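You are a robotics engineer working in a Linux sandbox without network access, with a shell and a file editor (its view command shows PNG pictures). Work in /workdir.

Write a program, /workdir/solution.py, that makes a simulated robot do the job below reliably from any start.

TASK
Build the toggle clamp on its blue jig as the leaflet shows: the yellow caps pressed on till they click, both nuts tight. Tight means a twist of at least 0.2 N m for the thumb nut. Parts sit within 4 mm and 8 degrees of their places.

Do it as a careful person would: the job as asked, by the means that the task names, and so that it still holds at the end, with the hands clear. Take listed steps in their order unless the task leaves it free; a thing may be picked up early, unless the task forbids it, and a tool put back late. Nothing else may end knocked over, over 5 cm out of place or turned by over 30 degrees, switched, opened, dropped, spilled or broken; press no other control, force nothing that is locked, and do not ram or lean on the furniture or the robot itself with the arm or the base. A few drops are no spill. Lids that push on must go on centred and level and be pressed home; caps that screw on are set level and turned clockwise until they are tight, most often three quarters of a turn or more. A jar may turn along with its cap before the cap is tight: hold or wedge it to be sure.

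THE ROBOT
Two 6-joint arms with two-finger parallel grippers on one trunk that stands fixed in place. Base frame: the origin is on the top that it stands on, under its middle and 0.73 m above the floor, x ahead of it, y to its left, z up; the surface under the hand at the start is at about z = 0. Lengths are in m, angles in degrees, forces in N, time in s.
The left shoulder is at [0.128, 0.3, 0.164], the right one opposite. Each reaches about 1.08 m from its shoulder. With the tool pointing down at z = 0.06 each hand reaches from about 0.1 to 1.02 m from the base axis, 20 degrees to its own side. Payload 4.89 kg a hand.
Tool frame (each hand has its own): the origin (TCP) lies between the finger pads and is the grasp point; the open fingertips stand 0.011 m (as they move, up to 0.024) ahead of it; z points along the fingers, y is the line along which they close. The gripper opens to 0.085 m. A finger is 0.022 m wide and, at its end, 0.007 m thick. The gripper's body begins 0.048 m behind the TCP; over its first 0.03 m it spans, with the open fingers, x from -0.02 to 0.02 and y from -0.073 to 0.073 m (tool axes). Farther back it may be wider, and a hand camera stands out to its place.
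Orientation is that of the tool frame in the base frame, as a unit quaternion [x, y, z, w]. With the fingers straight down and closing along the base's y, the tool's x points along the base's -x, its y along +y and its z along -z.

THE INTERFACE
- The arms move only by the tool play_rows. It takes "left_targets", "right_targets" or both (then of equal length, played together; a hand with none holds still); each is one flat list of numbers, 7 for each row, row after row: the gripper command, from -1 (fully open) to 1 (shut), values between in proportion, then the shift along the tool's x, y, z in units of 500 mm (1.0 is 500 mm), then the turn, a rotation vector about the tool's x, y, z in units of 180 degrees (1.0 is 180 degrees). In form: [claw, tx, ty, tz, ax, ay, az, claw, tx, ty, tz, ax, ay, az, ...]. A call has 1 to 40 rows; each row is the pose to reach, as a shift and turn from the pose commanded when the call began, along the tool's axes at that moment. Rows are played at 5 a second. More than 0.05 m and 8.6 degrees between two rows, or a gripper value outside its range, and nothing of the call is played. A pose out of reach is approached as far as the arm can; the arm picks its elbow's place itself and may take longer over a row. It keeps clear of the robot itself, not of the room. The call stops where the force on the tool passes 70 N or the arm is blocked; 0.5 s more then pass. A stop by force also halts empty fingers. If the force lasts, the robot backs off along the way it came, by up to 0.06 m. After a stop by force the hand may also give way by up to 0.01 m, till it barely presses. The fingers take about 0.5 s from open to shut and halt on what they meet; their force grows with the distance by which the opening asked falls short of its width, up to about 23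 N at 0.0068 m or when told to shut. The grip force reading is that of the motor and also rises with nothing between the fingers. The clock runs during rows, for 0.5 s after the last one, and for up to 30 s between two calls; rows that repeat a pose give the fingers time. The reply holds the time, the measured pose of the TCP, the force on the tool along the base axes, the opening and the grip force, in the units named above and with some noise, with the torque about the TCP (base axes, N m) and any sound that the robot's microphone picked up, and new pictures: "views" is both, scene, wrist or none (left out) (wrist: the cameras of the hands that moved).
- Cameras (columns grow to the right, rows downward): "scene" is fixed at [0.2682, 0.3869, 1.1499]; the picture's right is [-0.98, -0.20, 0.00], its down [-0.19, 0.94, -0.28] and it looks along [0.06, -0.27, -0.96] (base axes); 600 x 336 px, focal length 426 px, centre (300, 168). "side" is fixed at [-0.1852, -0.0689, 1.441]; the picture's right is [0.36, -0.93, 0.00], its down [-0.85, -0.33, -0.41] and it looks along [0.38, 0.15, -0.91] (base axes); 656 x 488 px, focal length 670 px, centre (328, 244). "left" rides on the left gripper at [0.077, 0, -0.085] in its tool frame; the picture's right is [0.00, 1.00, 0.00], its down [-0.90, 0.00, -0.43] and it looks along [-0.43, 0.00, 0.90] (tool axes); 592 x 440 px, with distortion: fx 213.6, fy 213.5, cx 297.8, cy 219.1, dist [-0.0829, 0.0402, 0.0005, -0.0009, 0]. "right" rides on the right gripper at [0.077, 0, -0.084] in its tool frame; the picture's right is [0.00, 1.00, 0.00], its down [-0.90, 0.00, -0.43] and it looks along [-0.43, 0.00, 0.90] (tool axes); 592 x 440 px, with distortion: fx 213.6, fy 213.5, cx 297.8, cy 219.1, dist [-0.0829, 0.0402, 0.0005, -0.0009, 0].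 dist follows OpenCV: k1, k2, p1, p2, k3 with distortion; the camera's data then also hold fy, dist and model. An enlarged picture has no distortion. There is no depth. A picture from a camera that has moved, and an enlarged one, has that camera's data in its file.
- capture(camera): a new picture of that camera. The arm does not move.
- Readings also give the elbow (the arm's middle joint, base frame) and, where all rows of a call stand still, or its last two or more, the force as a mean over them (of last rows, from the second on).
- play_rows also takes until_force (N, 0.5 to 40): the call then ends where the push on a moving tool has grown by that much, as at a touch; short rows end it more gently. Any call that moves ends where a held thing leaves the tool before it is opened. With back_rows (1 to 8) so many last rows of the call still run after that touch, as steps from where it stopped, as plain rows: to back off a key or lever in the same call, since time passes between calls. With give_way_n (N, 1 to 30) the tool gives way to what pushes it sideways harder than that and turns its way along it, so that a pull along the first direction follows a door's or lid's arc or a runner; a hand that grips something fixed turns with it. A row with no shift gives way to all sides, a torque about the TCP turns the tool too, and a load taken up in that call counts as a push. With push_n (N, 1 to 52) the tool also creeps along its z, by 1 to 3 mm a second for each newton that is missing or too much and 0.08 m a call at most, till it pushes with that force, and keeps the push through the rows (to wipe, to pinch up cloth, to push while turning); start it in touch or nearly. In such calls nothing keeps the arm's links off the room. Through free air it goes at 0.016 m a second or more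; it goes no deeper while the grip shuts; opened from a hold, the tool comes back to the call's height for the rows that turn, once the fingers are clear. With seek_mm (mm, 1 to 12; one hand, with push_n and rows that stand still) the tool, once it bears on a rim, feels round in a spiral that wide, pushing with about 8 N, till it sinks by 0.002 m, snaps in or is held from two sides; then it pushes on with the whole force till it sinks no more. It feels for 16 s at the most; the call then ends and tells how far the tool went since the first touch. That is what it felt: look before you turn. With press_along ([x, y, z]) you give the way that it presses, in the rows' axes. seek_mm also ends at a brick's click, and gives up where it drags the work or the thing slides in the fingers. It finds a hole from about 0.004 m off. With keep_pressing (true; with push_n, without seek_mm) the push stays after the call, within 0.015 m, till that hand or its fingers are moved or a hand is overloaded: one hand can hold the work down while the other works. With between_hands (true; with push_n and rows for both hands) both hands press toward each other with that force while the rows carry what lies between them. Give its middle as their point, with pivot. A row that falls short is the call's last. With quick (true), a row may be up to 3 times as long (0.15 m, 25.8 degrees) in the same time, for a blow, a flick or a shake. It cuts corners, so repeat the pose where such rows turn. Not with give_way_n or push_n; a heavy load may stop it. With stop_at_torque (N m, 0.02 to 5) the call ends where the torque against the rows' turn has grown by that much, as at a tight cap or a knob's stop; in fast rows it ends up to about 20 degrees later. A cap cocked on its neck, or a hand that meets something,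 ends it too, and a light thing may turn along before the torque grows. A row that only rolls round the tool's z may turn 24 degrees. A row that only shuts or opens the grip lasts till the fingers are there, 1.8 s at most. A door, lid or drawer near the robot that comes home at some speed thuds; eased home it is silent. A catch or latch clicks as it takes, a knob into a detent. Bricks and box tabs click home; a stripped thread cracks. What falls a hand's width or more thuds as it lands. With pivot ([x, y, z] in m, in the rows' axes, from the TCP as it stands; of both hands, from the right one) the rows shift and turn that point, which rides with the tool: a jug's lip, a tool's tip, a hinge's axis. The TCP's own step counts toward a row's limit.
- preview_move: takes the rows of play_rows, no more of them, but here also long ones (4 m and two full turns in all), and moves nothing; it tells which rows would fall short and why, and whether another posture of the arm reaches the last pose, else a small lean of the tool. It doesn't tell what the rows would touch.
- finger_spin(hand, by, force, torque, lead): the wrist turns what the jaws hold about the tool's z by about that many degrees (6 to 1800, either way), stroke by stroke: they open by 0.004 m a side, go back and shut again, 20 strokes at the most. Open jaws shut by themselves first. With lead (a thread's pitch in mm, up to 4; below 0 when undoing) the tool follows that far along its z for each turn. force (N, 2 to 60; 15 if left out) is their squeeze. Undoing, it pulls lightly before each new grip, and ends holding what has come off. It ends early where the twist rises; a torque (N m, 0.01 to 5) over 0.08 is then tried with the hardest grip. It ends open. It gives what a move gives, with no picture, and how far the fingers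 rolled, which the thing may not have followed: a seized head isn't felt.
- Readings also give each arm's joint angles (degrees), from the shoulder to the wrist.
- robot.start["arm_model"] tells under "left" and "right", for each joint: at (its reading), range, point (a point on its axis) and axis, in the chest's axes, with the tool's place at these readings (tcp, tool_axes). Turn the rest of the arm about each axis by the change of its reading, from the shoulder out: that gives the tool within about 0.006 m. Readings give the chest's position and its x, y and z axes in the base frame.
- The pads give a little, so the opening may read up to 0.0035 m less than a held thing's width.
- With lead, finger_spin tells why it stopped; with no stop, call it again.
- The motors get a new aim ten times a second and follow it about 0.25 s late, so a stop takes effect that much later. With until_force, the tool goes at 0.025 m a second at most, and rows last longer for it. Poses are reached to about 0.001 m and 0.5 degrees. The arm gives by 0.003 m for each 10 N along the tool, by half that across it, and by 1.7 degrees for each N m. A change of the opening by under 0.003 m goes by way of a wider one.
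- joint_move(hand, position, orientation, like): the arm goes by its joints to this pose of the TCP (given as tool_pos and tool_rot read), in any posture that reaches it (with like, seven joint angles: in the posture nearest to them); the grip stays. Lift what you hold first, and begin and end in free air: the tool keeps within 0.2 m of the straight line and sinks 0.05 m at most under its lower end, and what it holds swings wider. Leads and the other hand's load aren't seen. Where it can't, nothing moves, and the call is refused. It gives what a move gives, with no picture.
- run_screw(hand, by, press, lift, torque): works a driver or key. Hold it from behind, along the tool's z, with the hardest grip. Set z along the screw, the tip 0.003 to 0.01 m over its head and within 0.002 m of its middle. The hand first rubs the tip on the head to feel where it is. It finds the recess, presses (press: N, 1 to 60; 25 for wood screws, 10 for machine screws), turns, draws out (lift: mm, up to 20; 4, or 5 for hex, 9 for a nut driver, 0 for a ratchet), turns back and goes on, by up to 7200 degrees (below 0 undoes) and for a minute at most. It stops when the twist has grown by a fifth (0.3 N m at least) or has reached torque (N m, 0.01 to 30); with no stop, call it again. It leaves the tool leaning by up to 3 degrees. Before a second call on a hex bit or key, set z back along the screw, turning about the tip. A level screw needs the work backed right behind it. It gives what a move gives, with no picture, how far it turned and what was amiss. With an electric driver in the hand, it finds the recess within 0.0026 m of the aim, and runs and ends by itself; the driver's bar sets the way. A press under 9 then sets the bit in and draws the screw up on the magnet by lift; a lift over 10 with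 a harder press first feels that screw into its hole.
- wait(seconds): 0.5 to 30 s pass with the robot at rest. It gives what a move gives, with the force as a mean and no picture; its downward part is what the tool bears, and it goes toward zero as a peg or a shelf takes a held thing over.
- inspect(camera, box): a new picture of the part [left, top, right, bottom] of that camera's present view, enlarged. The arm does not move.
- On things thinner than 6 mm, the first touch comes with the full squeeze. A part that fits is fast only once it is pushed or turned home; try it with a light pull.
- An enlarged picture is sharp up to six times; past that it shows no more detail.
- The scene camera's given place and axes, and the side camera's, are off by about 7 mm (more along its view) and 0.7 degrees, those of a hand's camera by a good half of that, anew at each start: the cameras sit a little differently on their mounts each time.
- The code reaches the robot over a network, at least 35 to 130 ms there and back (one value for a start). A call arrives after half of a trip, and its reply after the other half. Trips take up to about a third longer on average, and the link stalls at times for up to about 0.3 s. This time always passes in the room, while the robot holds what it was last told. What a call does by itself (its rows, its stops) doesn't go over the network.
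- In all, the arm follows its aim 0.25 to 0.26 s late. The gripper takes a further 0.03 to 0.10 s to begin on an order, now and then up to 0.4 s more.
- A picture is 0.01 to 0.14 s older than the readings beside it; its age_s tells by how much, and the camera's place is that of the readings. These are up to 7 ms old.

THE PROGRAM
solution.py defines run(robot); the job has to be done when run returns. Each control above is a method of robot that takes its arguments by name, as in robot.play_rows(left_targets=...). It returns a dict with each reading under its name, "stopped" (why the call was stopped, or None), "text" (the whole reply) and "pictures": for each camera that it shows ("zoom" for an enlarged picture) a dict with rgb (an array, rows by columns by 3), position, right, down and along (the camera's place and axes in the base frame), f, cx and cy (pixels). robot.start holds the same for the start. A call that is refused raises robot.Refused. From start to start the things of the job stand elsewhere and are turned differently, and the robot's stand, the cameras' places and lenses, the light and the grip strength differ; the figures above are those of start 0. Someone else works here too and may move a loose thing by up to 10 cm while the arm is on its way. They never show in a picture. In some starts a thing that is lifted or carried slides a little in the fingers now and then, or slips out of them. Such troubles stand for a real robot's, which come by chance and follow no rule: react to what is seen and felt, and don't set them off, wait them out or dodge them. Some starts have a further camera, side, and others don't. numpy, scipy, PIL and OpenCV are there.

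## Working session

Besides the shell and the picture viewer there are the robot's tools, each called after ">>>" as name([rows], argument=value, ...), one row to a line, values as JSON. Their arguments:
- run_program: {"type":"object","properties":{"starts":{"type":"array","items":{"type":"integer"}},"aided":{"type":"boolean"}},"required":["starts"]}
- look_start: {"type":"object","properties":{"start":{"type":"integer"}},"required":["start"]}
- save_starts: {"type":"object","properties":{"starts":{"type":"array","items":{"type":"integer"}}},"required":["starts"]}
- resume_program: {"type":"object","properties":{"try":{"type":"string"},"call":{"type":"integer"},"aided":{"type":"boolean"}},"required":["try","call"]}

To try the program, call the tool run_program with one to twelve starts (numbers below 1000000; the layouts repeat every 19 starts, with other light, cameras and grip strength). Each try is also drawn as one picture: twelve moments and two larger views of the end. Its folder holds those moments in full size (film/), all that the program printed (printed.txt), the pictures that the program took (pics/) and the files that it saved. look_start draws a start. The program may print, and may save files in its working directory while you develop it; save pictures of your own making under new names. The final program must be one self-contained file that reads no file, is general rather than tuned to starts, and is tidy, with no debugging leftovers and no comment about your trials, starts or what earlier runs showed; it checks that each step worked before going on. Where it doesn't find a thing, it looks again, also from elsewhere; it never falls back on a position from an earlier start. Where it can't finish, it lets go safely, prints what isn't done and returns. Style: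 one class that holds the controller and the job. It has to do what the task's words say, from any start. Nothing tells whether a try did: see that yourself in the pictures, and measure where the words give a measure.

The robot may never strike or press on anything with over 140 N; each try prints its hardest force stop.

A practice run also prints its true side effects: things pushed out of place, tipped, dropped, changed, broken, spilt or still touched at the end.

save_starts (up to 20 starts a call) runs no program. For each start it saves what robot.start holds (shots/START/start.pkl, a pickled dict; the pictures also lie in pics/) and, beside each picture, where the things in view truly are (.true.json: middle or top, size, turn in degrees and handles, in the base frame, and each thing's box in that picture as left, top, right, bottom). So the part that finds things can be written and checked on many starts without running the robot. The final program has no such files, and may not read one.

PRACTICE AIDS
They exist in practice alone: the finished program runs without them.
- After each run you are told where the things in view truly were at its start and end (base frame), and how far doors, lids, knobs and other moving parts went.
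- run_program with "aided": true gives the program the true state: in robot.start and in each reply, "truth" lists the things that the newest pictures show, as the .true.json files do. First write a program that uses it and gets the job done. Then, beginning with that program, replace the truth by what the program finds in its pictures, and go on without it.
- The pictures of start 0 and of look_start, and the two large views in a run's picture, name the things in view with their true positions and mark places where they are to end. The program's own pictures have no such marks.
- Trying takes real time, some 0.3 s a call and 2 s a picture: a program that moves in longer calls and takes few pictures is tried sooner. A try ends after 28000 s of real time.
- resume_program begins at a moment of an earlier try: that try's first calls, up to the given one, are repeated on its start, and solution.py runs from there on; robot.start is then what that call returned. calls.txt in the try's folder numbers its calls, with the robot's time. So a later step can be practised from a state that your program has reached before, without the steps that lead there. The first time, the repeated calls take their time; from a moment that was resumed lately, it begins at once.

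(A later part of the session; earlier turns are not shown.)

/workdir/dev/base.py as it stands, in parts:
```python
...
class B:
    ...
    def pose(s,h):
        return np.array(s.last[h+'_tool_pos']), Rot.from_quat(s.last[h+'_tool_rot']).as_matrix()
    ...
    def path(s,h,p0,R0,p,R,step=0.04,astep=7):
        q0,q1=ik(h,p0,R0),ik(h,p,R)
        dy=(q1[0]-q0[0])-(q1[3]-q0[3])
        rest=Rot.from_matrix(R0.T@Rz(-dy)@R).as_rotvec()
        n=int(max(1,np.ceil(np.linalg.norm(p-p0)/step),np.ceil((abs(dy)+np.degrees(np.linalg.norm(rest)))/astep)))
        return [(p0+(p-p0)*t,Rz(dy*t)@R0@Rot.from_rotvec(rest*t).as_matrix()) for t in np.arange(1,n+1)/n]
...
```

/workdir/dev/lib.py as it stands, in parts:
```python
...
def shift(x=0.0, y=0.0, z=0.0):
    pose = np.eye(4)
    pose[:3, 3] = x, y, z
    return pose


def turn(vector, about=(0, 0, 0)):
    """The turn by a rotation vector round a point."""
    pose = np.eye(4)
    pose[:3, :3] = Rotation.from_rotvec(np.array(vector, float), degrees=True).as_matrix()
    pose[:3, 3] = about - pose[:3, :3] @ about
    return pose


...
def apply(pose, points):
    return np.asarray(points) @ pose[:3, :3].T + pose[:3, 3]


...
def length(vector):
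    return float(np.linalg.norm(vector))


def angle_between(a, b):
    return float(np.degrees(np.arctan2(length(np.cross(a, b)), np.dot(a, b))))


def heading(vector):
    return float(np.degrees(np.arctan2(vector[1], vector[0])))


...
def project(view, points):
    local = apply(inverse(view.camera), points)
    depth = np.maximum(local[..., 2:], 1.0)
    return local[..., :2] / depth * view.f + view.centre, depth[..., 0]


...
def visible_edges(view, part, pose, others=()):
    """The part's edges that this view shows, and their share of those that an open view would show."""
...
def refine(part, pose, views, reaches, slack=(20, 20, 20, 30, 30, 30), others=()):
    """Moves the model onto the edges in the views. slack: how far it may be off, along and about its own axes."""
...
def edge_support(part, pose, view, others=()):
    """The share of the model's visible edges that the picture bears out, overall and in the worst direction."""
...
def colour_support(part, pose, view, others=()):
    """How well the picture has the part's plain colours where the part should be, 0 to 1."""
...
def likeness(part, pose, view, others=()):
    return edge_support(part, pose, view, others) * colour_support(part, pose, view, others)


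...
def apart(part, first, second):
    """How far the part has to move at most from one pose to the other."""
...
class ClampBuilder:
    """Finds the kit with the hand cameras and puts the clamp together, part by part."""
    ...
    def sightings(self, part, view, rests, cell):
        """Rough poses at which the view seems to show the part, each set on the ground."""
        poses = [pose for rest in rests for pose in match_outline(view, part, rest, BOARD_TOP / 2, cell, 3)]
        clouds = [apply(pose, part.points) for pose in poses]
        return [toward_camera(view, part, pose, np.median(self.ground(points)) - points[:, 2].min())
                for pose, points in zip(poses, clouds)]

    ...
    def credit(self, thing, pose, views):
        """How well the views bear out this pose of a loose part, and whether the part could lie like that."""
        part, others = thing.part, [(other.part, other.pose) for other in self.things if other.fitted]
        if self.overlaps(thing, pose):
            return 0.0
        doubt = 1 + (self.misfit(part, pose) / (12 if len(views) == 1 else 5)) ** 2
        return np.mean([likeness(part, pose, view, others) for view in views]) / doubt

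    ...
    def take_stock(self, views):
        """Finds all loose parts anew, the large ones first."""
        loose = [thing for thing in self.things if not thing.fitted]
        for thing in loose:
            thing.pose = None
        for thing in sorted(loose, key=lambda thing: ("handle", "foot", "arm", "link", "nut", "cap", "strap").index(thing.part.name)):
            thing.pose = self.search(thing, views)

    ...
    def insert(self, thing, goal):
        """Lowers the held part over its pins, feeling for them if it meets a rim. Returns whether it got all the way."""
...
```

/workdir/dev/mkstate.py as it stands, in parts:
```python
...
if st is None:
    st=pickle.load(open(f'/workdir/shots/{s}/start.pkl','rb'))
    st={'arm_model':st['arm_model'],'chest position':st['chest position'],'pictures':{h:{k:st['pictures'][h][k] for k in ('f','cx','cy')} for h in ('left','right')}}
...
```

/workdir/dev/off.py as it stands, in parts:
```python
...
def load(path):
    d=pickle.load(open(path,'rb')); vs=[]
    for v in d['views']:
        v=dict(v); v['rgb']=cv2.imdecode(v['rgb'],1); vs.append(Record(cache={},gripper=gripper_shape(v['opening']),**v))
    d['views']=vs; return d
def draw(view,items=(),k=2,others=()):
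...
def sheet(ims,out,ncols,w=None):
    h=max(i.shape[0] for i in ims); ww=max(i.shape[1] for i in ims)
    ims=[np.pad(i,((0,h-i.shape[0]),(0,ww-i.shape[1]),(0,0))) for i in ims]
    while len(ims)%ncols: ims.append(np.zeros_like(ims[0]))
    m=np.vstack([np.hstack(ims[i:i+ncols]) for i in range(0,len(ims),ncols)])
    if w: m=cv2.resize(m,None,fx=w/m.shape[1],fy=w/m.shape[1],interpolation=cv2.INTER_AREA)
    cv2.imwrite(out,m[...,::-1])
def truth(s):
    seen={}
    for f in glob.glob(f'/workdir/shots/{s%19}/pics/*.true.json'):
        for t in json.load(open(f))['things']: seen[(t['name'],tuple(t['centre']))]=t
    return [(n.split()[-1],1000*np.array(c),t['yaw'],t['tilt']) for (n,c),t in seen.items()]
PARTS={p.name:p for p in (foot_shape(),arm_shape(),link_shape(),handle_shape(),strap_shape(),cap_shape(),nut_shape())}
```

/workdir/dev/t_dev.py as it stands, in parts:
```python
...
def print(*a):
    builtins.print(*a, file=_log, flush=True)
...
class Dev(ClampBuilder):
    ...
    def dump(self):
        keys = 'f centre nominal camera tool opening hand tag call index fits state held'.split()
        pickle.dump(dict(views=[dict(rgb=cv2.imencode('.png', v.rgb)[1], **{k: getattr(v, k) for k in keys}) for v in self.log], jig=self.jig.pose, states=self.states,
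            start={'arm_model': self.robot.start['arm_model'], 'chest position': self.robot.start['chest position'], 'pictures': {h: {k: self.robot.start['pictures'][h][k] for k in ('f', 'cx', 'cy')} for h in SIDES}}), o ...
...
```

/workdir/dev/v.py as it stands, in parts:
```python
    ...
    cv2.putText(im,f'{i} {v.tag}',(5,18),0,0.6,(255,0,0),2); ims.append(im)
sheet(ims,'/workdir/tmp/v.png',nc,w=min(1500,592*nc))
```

>>> run_program(starts=[7,10,11,13,14,15,17,18])

```text
start 7: the program ran to its end; ended at 79 s after 62 calls; force stops 0; side effects: none; picture: runs/017_start7/film.png
truly, at the start (base frame, m): clamp foot middle [0.223, 0.361, 0.032], turned 79.0 degrees; clamp arm middle [0.405, 0.314, 0.025], turned -66.0 degrees; short link middle [0.191, 0.007, 0.015], turned -14.0 degrees; clamp handle middle [0.55, -0.263, 0.014], turned -6.0 degrees; cover strap middle [0.537, -0.088, 0.014], turned 140.0 degrees; pivot cap middle [0.159, -0.158, 0.006], turned -25.0 degrees; pivot cap middle [0.162, 0.067, 0.006], turned -120.0 degrees; thumb nut middle [0.397, -0.32, 0.017], turned 0.0 degrees; thumb nut middle [0.26, -0.152, 0.017], turned 13.0 degrees; toggle clamp leaflet middle [0.65, 0.363, 0.133], turned -91.0 degrees
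truly, at the end (base frame, m): clamp foot middle [0.223, 0.361, 0.032], turned 79.0 degrees; clamp arm middle [0.405, 0.314, 0.025], turned -66.0 degrees; short link middle [0.191, 0.007, 0.015], turned -14.0 degrees; clamp handle middle [0.55, -0.263, 0.014], turned -6.0 degrees; cover strap middle [0.537, -0.088, 0.014], turned 140.0 degrees; pivot cap middle [0.159, -0.158, 0.006], turned -25.0 degrees; pivot cap middle [0.162, 0.067, 0.006], turned -120.0 degrees; thumb nut middle [0.397, -0.32, 0.017], turned 0.0 degrees; thumb nut middle [0.26, -0.152, 0.017], turned 13.0 degrees; clamp jig middle [0.35, 0.02, 0.025], turned -90.0 degrees; toggle clamp kit board middle [0.373, 0.02, 0.006], turned -90.0 degrees

start 10: the program ran to its end; ended at 76 s after 56 calls; force stops 0; side effects: none; picture: runs/017_start10/film.png
truly, at the start (base frame, m): clamp foot middle [0.202, 0.266, 0.032], turned 121.0 degrees; clamp arm middle [0.414, 0.263, 0.025], turned 117.0 degrees; short link middle [0.151, -0.022, 0.023], turned 64.0 degrees; clamp handle middle [0.501, 0.047, 0.014], turned -47.0 degrees; cover strap middle [0.391, -0.306, 0.018], turned 164.0 degrees; pivot cap middle [0.249, -0.369, 0.006], turned 84.0 degrees; pivot cap middle [0.386, -0.206, 0.016], turned 92.0 degrees; thumb nut middle [0.222, -0.326, 0.017], turned -80.0 degrees; thumb nut middle [0.399, -0.148, 0.017], turned -88.0 degrees; toggle clamp leaflet middle [0.595, 0.36, 0.133], turned -90.0 degrees; toggle clamp kit board middle [0.323, 0.02, 0.006], turned -90.0 degrees; clamp jig middle [0.3, 0.02, 0.025], turned -90.0 degrees
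truly, at the end (base frame, m): clamp foot middle [0.202, 0.266, 0.032], turned 121.0 degrees; clamp arm middle [0.414, 0.263, 0.025], turned 117.0 degrees; short link middle [0.151, -0.022, 0.023], turned 64.0 degrees; clamp handle middle [0.501, 0.047, 0.014], turned -47.0 degrees; cover strap middle [0.391, -0.306, 0.018], turned 164.0 degrees; pivot cap middle [0.249, -0.369, 0.006], turned 84.0 degrees; pivot cap middle [0.386, -0.206, 0.016], turned 92.0 degrees; thumb nut middle [0.222, -0.326, 0.017], turned -80.0 degrees; thumb nut middle [0.399, -0.148, 0.017], turned -88.0 degrees; clamp jig middle [0.3, 0.02, 0.025], turned -90.0 degrees; toggle clamp kit board middle [0.323, 0.02, 0.006], turned -90.0 degrees

start 11: the program ran to its end; ended at 78 s after 67 calls; force stops 0; side effects: none; picture: runs/017_start11/film.png
truly, at the start (base frame, m): clamp foot middle [0.184, 0.316, 0.029], turned 7.0 degrees; clamp arm middle [0.428, 0.338, 0.025], turned 53.0 degrees; short link middle [0.183, 0.124, 0.009], turned 88.0 degrees; clamp handle middle [0.455, -0.258, 0.018], turned 15.0 degrees; cover strap middle [0.257, -0.339, 0.018], turned -40.0 degrees; pivot cap middle [0.532, -0.06, 0.016], turned 126.0 degrees; pivot cap middle [0.181, -0.007, 0.006], turned 165.0 degrees; thumb nut middle [0.496, -0.117, 0.017], turned -70.0 degrees; thumb nut middle [0.205, -0.223, 0.012], turned -144.0 degrees; toggle clamp leaflet middle [0.647, 0.259, 0.133], turned -90.0 degrees; clamp jig middle [0.351, -0.03, 0.025], turned -90.0 degrees; toggle clamp kit board middle [0.373, -0.03, 0.006], turned -90.0 degrees
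truly, at the end (base frame, m): clamp foot middle [0.184, 0.316, 0.029], turned 7.0 degrees; clamp arm middle [0.428, 0.338, 0.025], turned 53.0 degrees; short link middle [0.183, 0.124, 0.009], turned 88.0 degrees; clamp handle middle [0.455, -0.258, 0.018], turned 15.0 degrees; cover strap middle [0.257, -0.339, 0.018], turned -40.0 degrees; pivot cap middle [0.532, -0.06, 0.016], turned 126.0 degrees; pivot cap middle [0.181, -0.007, 0.006], turned 165.0 degrees; thumb nut middle [0.496, -0.117, 0.017], turned -70.0 degrees; thumb nut middle [0.205, -0.223, 0.012], turned -144.0 degrees; clamp jig middle [0.351, -0.03, 0.025], turned -90.0 degrees; toggle clamp kit board middle [0.373, -0.03, 0.006], turned -90.0 degrees

start 13: the program ran to its end; ended at 73 s after 52 calls; force stops 0; side effects: none; picture: runs/017_start13/film.png
truly, at the start (base frame, m): clamp foot middle [0.236, 0.469, 0.029], turned 2.0 degrees; clamp arm middle [0.43, 0.341, 0.025], turned -171.0 degrees; short link middle [0.182, 0.323, 0.015], turned 113.0 degrees; clamp handle middle [0.57, -0.181, 0.007], turned -143.0 degrees; cover strap middle [0.515, 0.079, 0.014], turned 29.0 degrees; pivot cap middle [0.273, -0.251, 0.016], turned 86.0 degrees; pivot cap middle [0.334, -0.285, 0.016], turned -104.0 degrees; thumb nut middle [0.199, -0.067, 0.007], turned 29.0 degrees; thumb nut middle [0.48, -0.045, 0.017], turned -150.0 degrees; toggle clamp leaflet middle [0.645, 0.41, 0.133], turned -90.0 degrees; clamp jig middle [0.35, 0.07, 0.025], turned -90.0 degrees; toggle clamp kit board middle [0.373, 0.07, 0.006], turned -90.0 degrees
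truly, at the end (base frame, m): clamp foot middle [0.236, 0.469, 0.029], turned 2.0 degrees; clamp arm middle [0.43, 0.341, 0.025], turned -171.0 degrees; short link middle [0.182, 0.323, 0.015], turned 113.0 degrees; clamp handle middle [0.57, -0.181, 0.007], turned -143.0 degrees; cover strap middle [0.515, 0.079, 0.014], turned 29.0 degrees; pivot cap middle [0.273, -0.251, 0.016], turned 86.0 degrees; pivot cap middle [0.334, -0.285, 0.016], turned -104.0 degrees; thumb nut middle [0.199, -0.067, 0.007], turned 29.0 degrees; thumb nut middle [0.48, -0.045, 0.017], turned -150.0 degrees; clamp jig middle [0.35, 0.07, 0.025], turned -90.0 degrees; toggle clamp kit board middle [0.373, 0.07, 0.006], turned -90.0 degrees

start 14: the program ran to its end; ended at 71 s after 53 calls; force stops 0; side effects: none; picture: runs/017_start14/film.png
truly, at the start (base frame, m): clamp foot middle [0.267, 0.305, 0.032], turned 88.0 degrees; clamp arm middle [0.435, 0.216, 0.025], turned -1.0 degrees; short link middle [0.179, 0.236, 0.015], turned 151.0 degrees; clamp handle middle [0.465, -0.376, 0.017], turned 68.0 degrees; cover strap middle [0.54, -0.007, 0.014], turned -155.0 degrees; pivot cap middle [0.219, -0.151, 0.016], turned -117.0 degrees; pivot cap middle [0.303, -0.325, 0.016], turned -175.0 degrees; thumb nut middle [0.189, -0.262, 0.007], turned -53.0 degrees; thumb nut middle [0.197, -0.351, 0.007], turned 129.0 degrees; toggle clamp leaflet middle [0.645, 0.31, 0.133], turned -90.0 degrees; toggle clamp kit board middle [0.373, -0.03, 0.006], turned -90.0 degrees; clamp jig middle [0.351, -0.03, 0.025], turned -90.0 degrees
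truly, at the end (base frame, m): clamp foot middle [0.267, 0.305, 0.032], turned 88.0 degrees; clamp arm middle [0.435, 0.216, 0.025], turned -1.0 degrees; short link middle [0.179, 0.236, 0.015], turned 151.0 degrees; clamp handle middle [0.465, -0.376, 0.017], turned 68.0 degrees; cover strap middle [0.54, -0.007, 0.014], turned -155.0 degrees; pivot cap middle [0.219, -0.151, 0.016], turned -117.0 degrees; pivot cap middle [0.303, -0.325, 0.016], turned -175.0 degrees; thumb nut middle [0.189, -0.262, 0.007], turned -53.0 degrees; thumb nut middle [0.197, -0.351, 0.007], turned 129.0 degrees; clamp jig middle [0.351, -0.03, 0.025], turned -90.0 degrees; toggle clamp kit board middle [0.373, -0.03, 0.006], turned -90.0 degrees

start 15: the program ran to its end; ended at 69 s after 51 calls; force stops 0; side effects: none; picture: runs/017_start15/film.png
truly, at the start (base frame, m): clamp foot middle [0.233, 0.364, 0.03], turned 6.0 degrees; clamp arm middle [0.3, 0.225, 0.025], turned -8.0 degrees; short link middle [0.521, 0.039, 0.025], turned 96.0 degrees; clamp handle middle [0.383, -0.282, 0.017], turned -165.0 degrees; cover strap middle [0.177, -0.251, 0.008], turned 50.0 degrees; pivot cap middle [0.215, -0.007, 0.016], turned 1.0 degrees; pivot cap middle [0.544, -0.104, 0.008], turned -92.0 degrees; thumb nut middle [0.337, -0.378, 0.017], turned 96.0 degrees; thumb nut middle [0.229, -0.369, 0.017], turned -1.0 degrees; toggle clamp leaflet middle [0.645, 0.31, 0.133], turned -90.0 degrees; toggle clamp kit board middle [0.373, -0.03, 0.006], turned -90.0 degrees; clamp jig middle [0.351, -0.03, 0.025], turned -90.0 degrees
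truly, at the end (base frame, m): clamp foot middle [0.233, 0.364, 0.03], turned 6.0 degrees; clamp arm middle [0.3, 0.225, 0.025], turned -8.0 degrees; short link middle [0.521, 0.039, 0.025], turned 96.0 degrees; clamp handle middle [0.383, -0.282, 0.017], turned -165.0 degrees; cover strap middle [0.177, -0.251, 0.008], turned 50.0 degrees; pivot cap middle [0.215, -0.007, 0.016], turned 1.0 degrees; pivot cap middle [0.544, -0.104, 0.008], turned -92.0 degrees; thumb nut middle [0.337, -0.378, 0.017], turned 96.0 degrees; thumb nut middle [0.229, -0.369, 0.017], turned -1.0 degrees; clamp jig middle [0.351, -0.03, 0.025], turned -90.0 degrees; toggle clamp kit board middle [0.373, -0.03, 0.006], turned -90.0 degrees

start 17: the program ran to its end; ended at 78 s after 61 calls; force stops 0; side effects: none; picture: runs/017_start17/film.png
truly, at the start (base frame, m): clamp foot middle [0.292, 0.246, 0.032], turned 0.0 degrees; clamp arm middle [0.533, -0.015, 0.025], turned 116.0 degrees; short link middle [0.17, -0.019, 0.015], turned -122.0 degrees; clamp handle middle [0.505, -0.303, 0.017], turned 103.0 degrees; cover strap middle [0.175, -0.208, 0.008], turned 89.0 degrees; pivot cap middle [0.244, -0.197, 0.016], turned 61.0 degrees; pivot cap middle [0.506, -0.147, 0.016], turned 128.0 degrees; thumb nut middle [0.187, -0.365, 0.007], turned 3.0 degrees; thumb nut middle [0.319, -0.27, 0.017], turned 159.0 degrees; toggle clamp leaflet middle [0.645, 0.31, 0.133], turned -90.0 degrees; toggle clamp kit board middle [0.373, -0.03, 0.006], turned -90.0 degrees; clamp jig middle [0.351, -0.03, 0.025], turned -90.0 degrees
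truly, at the end (base frame, m): clamp foot middle [0.292, 0.246, 0.032], turned 0.0 degrees; clamp arm middle [0.533, -0.015, 0.025], turned 116.0 degrees; short link middle [0.17, -0.019, 0.015], turned -122.0 degrees; clamp handle middle [0.505, -0.303, 0.017], turned 103.0 degrees; cover strap middle [0.175, -0.208, 0.008], turned 89.0 degrees; pivot cap middle [0.244, -0.197, 0.016], turned 61.0 degrees; pivot cap middle [0.506, -0.147, 0.016], turned 128.0 degrees; thumb nut middle [0.187, -0.365, 0.007], turned 3.0 degrees; thumb nut middle [0.319, -0.27, 0.017], turned 159.0 degrees; clamp jig middle [0.351, -0.03, 0.025], turned -90.0 degrees; toggle clamp kit board middle [0.373, -0.03, 0.006], turned -90.0 degrees

start 18: the program ran to its end; ended at 73 s after 55 calls; force stops 0; side effects: none; picture: runs/017_start18/film.png
truly, at the start (base frame, m): clamp foot middle [0.227, 0.316, 0.032], turned 116.0 degrees; clamp arm middle [0.365, 0.204, 0.025], turned -60.0 degrees; short link middle [0.164, 0.029, 0.015], turned -118.0 degrees; clamp handle middle [0.481, -0.294, 0.017], turned -90.0 degrees; cover strap middle [0.237, -0.409, 0.014], turned -76.0 degrees; pivot cap middle [0.288, -0.279, 0.016], turned -140.0 degrees; pivot cap middle [0.23, -0.209, 0.016], turned 23.0 degrees; thumb nut middle [0.237, -0.283, 0.017], turned -54.0 degrees; thumb nut middle [0.186, -0.166, 0.007], turned -15.0 degrees; toggle clamp leaflet middle [0.645, 0.31, 0.133], turned -90.0 degrees; toggle clamp kit board middle [0.373, -0.03, 0.006], turned -90.0 degrees; clamp jig middle [0.351, -0.03, 0.025], turned -90.0 degrees
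truly, at the end (base frame, m): clamp foot middle [0.227, 0.316, 0.032], turned 116.0 degrees; clamp arm middle [0.365, 0.204, 0.025], turned -60.0 degrees; short link middle [0.164, 0.029, 0.015], turned -118.0 degrees; clamp handle middle [0.481, -0.294, 0.017], turned -90.0 degrees; cover strap middle [0.237, -0.409, 0.014], turned -76.0 degrees; pivot cap middle [0.288, -0.279, 0.016], turned -140.0 degrees; pivot cap middle [0.23, -0.209, 0.016], turned 23.0 degrees; thumb nut middle [0.237, -0.283, 0.017], turned -54.0 degrees; thumb nut middle [0.186, -0.166, 0.007], turned -15.0 degrees; clamp jig middle [0.351, -0.03, 0.025], turned -90.0 degrees; toggle clamp kit board middle [0.373, -0.03, 0.006], turned -90.0 degrees
```

```bash
cd /workdir; for s in 7 10 11 13 14 15 17 18; do echo "== $s"; cut -c1-200 runs/017_start$s/log.txt; cp runs/017_start$s/views.pkl tmp/survey$s.pkl; done; cp runs/014_start16/views.pkl tmp/survey16.pkl
```

```text
== 7
end 62 79.3 123 cpu 7.43782758 rss 211
== 10
end 56 75.9 140 cpu 8.071159826 rss 213
== 11
end 67 78.2 143 cpu 7.766742547 rss 216
== 13
end 52 72.8 108 cpu 6.83330194 rss 215
== 14
end 53 70.5 127 cpu 7.335493757 rss 216
== 15
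end 51 69.3 106 cpu 6.873688694 rss 214
== 17
end 61 77.4 141 cpu 7.672818203 rss 217
== 18
end 55 73.0 109 cpu 7.305124316 rss 214
```

```bash
cd /workdir/dev
cat > o_bench.py <<'E'
from off import *
import resource, multiprocessing as mp
cv2.setNumThreads(1)
def one(s):
    d=load(f'../tmp/survey{s}.pkl' if isinstance(s,int) else f'../runs/{s}/views.pkl'); n=s if isinstance(s,int) else int(s.split('start')[1])
    b=ClampBuilder(Record(start=pickle.load(open(f'../shots/{n%19}/start.pkl','rb')))); b.jig.pose=d['jig']
    views=[v for v in d['views'][:16] if v.tag=='survey']; d=None
    t0=time.time(); b.take_stock(views); out=f'{s}: {time.time()-t0:.0f}s {resource.getrusage(0).ru_maxrss//1000}MB'; T=truth(n); sc=[]
    for t in b.things:
        if t.pose is None: out+=f' [{t.name} MISSING]'; continue
        c=apply(t.pose,t.part.centre); tr=min((x for x in T if x[0]==t.part.name),key=lambda x:length(x[1]-c))
        e=length(tr[1]-c); dy=abs((heading(t.pose[:3,0])-tr[2]+t.part.period/2)%t.part.period-t.part.period/2) if t.part.period else 0; tl=angle_between(t.pose[:3,2],Z)
        k=max(b.credit(t,t.pose,[v]) for v in views); sc.append(k)
        if e>6 or (dy>8 and tr[3]<45) or abs(tl-tr[3])>10: out+=f' [{t.name} e{e:.0f} yaw{dy:.0f} tilt{tl:.0f}/{tr[3]} k{k:.2f}'+(f' at {c.round()}]' if e>30 else ']')
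    pickle.dump(({t.name:t.pose for t in b.things},b.jig.pose),open(f'../tmp/stock{s}.pkl','wb'))
    return out+f' min {min(sc):.2f}'
if __name__=='__main__':
    L=[int(a) if a.isdigit() else a for a in sys.argv[1:]] or list(range(19))
    with mp.Pool(2,maxtasksperchild=1) as p:
        for o in p.imap(one,L): print(o,flush=True)
E
OMP_NUM_THREADS=1 OPENBLAS_NUM_THREADS=1 python3 o_bench.py
```

```text
0: 28s 195MB min 0.50
1: 17s 171MB min 0.64
2: 25s 188MB min 0.53
3: 24s 201MB min 0.61
4: 17s 181MB min 0.60
5: 24s 182MB min 0.68
6: 28s 197MB [foot e609 yaw66 tilt164/8 k0.34 at [ 358. -276.   38.]] min 0.34
7: 41s 221MB min 0.58
8: 39s 191MB [handle e337 yaw95 tilt93/11 k0.64 at [624. 243.  20.]] min 0.60
9: 30s 192MB min 0.58
10: 32s 230MB min 0.58
11: 44s 234MB [foot e363 yaw83 tilt161/7 k0.42 at [274. -35.  53.]] [link e21 yaw3 tilt91/90 k0.47] [right cap e9 yaw0 tilt52/0 k0.57] [strap e3 yaw1 tilt12/0 k0.68] min 0.42
12: 33s 195MB [handle e486 yaw160 tilt93/0 k0.39 at [  37. -491.   22.]] min 0.39
13: 37s 232MB [foot e749 yaw178 tilt166/14 k0.46 at [ 289. -278.   36.]] [strap e8 yaw0 tilt11/8 k0.68] min 0.46
14: 28s 220MB min 0.62
15: 40s 237MB [foot e746 yaw174 tilt164/14 k0.46 at [ 307. -378.   37.]] [left cap e2 yaw0 tilt4/88 k0.57] [right cap e5 yaw0 tilt42/0 k0.61] min 0.46
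16: 52s 243MB [foot e765 yaw167 tilt164/0 k0.54 at [ 452. -379.   37.]] [link e9 yaw146 tilt159/15 k0.48] min 0.48
17: 40s 238MB min 0.56
18: 32s 211MB min 0.61
```

```bash
cd /workdir/dev; cat > /tmp/a.py <<'E'
import sys; sys.path.insert(0,'/workdir/dev')
from off import *
ims=[]
for s,name in ((6,'foot'),(11,'foot'),(13,'foot'),(15,'foot'),(16,'foot'),(8,'handle'),(12,'handle'),(11,'link')):
    d=load(f'/workdir/tmp/survey{s}.pkl'); b=ClampBuilder(Record(start=pickle.load(open(f'/workdir/shots/{s}/start.pkl','rb')))); b.jig.pose=d['jig']
    n,c,yaw,tilt=[t for t in truth(s) if t[0]==name][0]; part=PARTS[name]; th=b.named[name]
    true=shift(*c)@turn(yaw*Z)@shift(*-part.centre); k=0
    for v in [v for v in d['views'][:16] if v.tag=='survey']:
        sh=visible_edges(v,part,true)[1]
        if sh<0.4: continue
        p=max((refine(part,turn(t,c)@true,[v],(6,5,4,4,3,2,1.5,1,1),(10,10,3,10,10,10)) for t in (0*X,10*X,-10*X,10*Y,-10*Y)),key=lambda p:likeness(part,p,v))
        ss=b.sightings(part,v,part.rests[:1],2.5); q=min(ss,key=lambda q:apart(part,q,p)) if ss else true
        r1=refine(part,q,[v],(4,3,2,1.5,1,1),(10,10,3,10,10,10)); r2=refine(part,q,[v],(8,7,6,5,4,4,3,2,1.5,1,1),(10,10,3,10,10,10))
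        print(s,name,v.index,f'tilt {tilt} share {sh:.2f} edge {edge_support(part,p,v):.2f} col {colour_support(part,p,v):.2f} credit {b.credit(th,p,[v]):.2f}',[round(apart(part,q,p)) for q in ss],f'{b.credit(th,r1,[v]):.2f} {b.credit(th,r2,[v]):.2f}')
        px=project(v,c)[0].astype(int); im=draw(v,[(part,q)],2); im=np.pad(im,((300,300),(300,300),(0,0)))
        if k<2: ims.append(im[2*px[1]+170:2*px[1]+430,2*px[0]+150:2*px[0]+450]); k+=1
sheet(ims,'/workdir/tmp/v.png',5)
E
python3 /tmp/a.py
```

```text
Traceback (most recent call last):
  File "/tmp/a.py", line 14, in <module>
    print(s,name,v.index,f'tilt {tilt} share {sh:.2f} edge {edge_support(part,p,v):.2f} col {colour_support(part,p,v):.2f} credit {b.credit(th,p,[v]):.2f}',[round(apart(part,q,p)) for q in ss],f'{b.credit(th,r1,[v]):.2f} {b.credit(th,r2,[v]):.2f}')
                 ^^^^^^^
AttributeError: 'types.SimpleNamespace' object has no attribute 'index'
```

View /workdir/tmp/v.png

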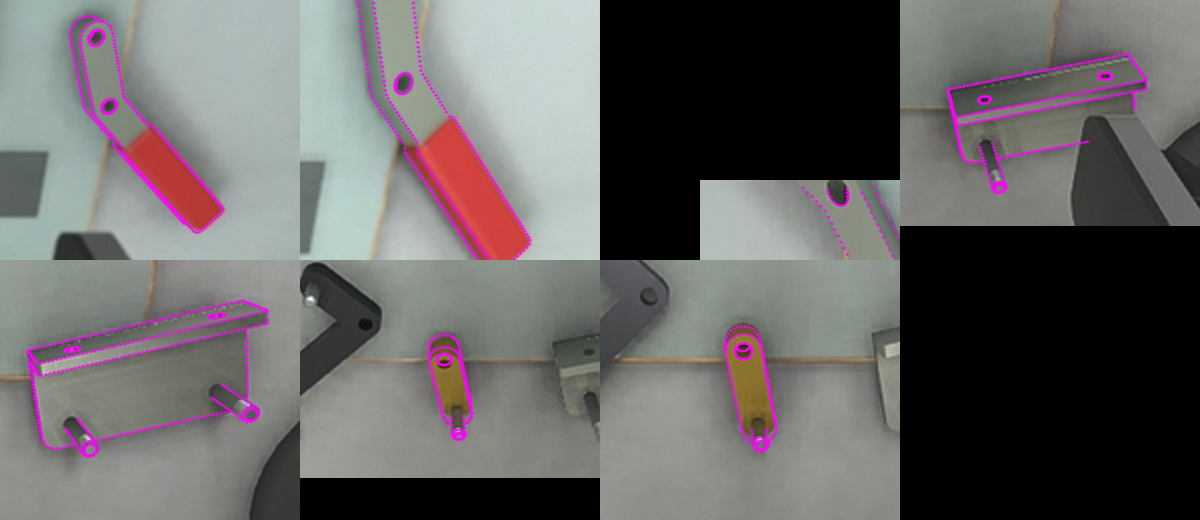

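```bash
cd /workdir/dev; sed -i 's/print(s,name,v.index,/print(s,name,/' /tmp/a.py; python3 /tmp/a.py
```

```text
6 foot tilt 8 share 0.61 edge 0.55 col 1.00 credit 0.50 [269, 280, 381] 0.22 0.14
6 foot tilt 8 share 1.00 edge 0.58 col 1.00 credit 0.57 [12, 454, 453] 0.21 0.19
11 foot tilt 7 share 1.00 edge 0.55 col 1.00 credit 0.55 [470, 535, 429] 0.25 0.13
11 foot tilt 7 share 1.00 edge 0.55 col 1.00 credit 0.55 [15, 416, 463] 0.22 0.25
13 foot tilt 14 share 0.86 edge 0.60 col 1.00 credit 0.60 [370, 380, 419] 0.19 0.09
13 foot tilt 14 share 1.00 edge 0.65 col 1.00 credit 0.64 [434, 412, 19] 0.17 0.58
15 foot tilt 14 share 0.86 edge 0.58 col 1.00 credit 0.58 [423, 416, 445] 0.25 0.23
15 foot tilt 14 share 1.00 edge 0.66 col 1.00 credit 0.66 [423, 417, 416] 0.23 0.24
16 foot tilt 0 share 0.88 edge 0.74 col 1.00 credit 0.73 [436, 459, 431] 0.25 0.20
16 foot tilt 0 share 1.00 edge 0.64 col 1.00 credit 0.61 [11, 445, 446] 0.53 0.54
8 handle tilt 11 share 1.00 edge 0.65 col 1.00 credit 0.65 [17] 0.40 0.45
8 handle tilt 11 share 1.00 edge 0.64 col 1.00 credit 0.64 [16, 49] 0.45 0.50
12 handle tilt 0 share 0.47 edge 0.78 col 0.62 credit 0.49 [194] 0.06 0.04
12 handle tilt 0 share 1.00 edge 0.75 col 1.00 credit 0.74 [17] 0.34 0.47
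11 link tilt 90 share 1.00 edge 0.20 col 0.83 credit 0.09 [214, 161, 226] 0.21 0.22
11 link tilt 90 share 1.00 edge 0.17 col 0.81 credit 0.09 [60, 150, 140] 0.40 0.40
```

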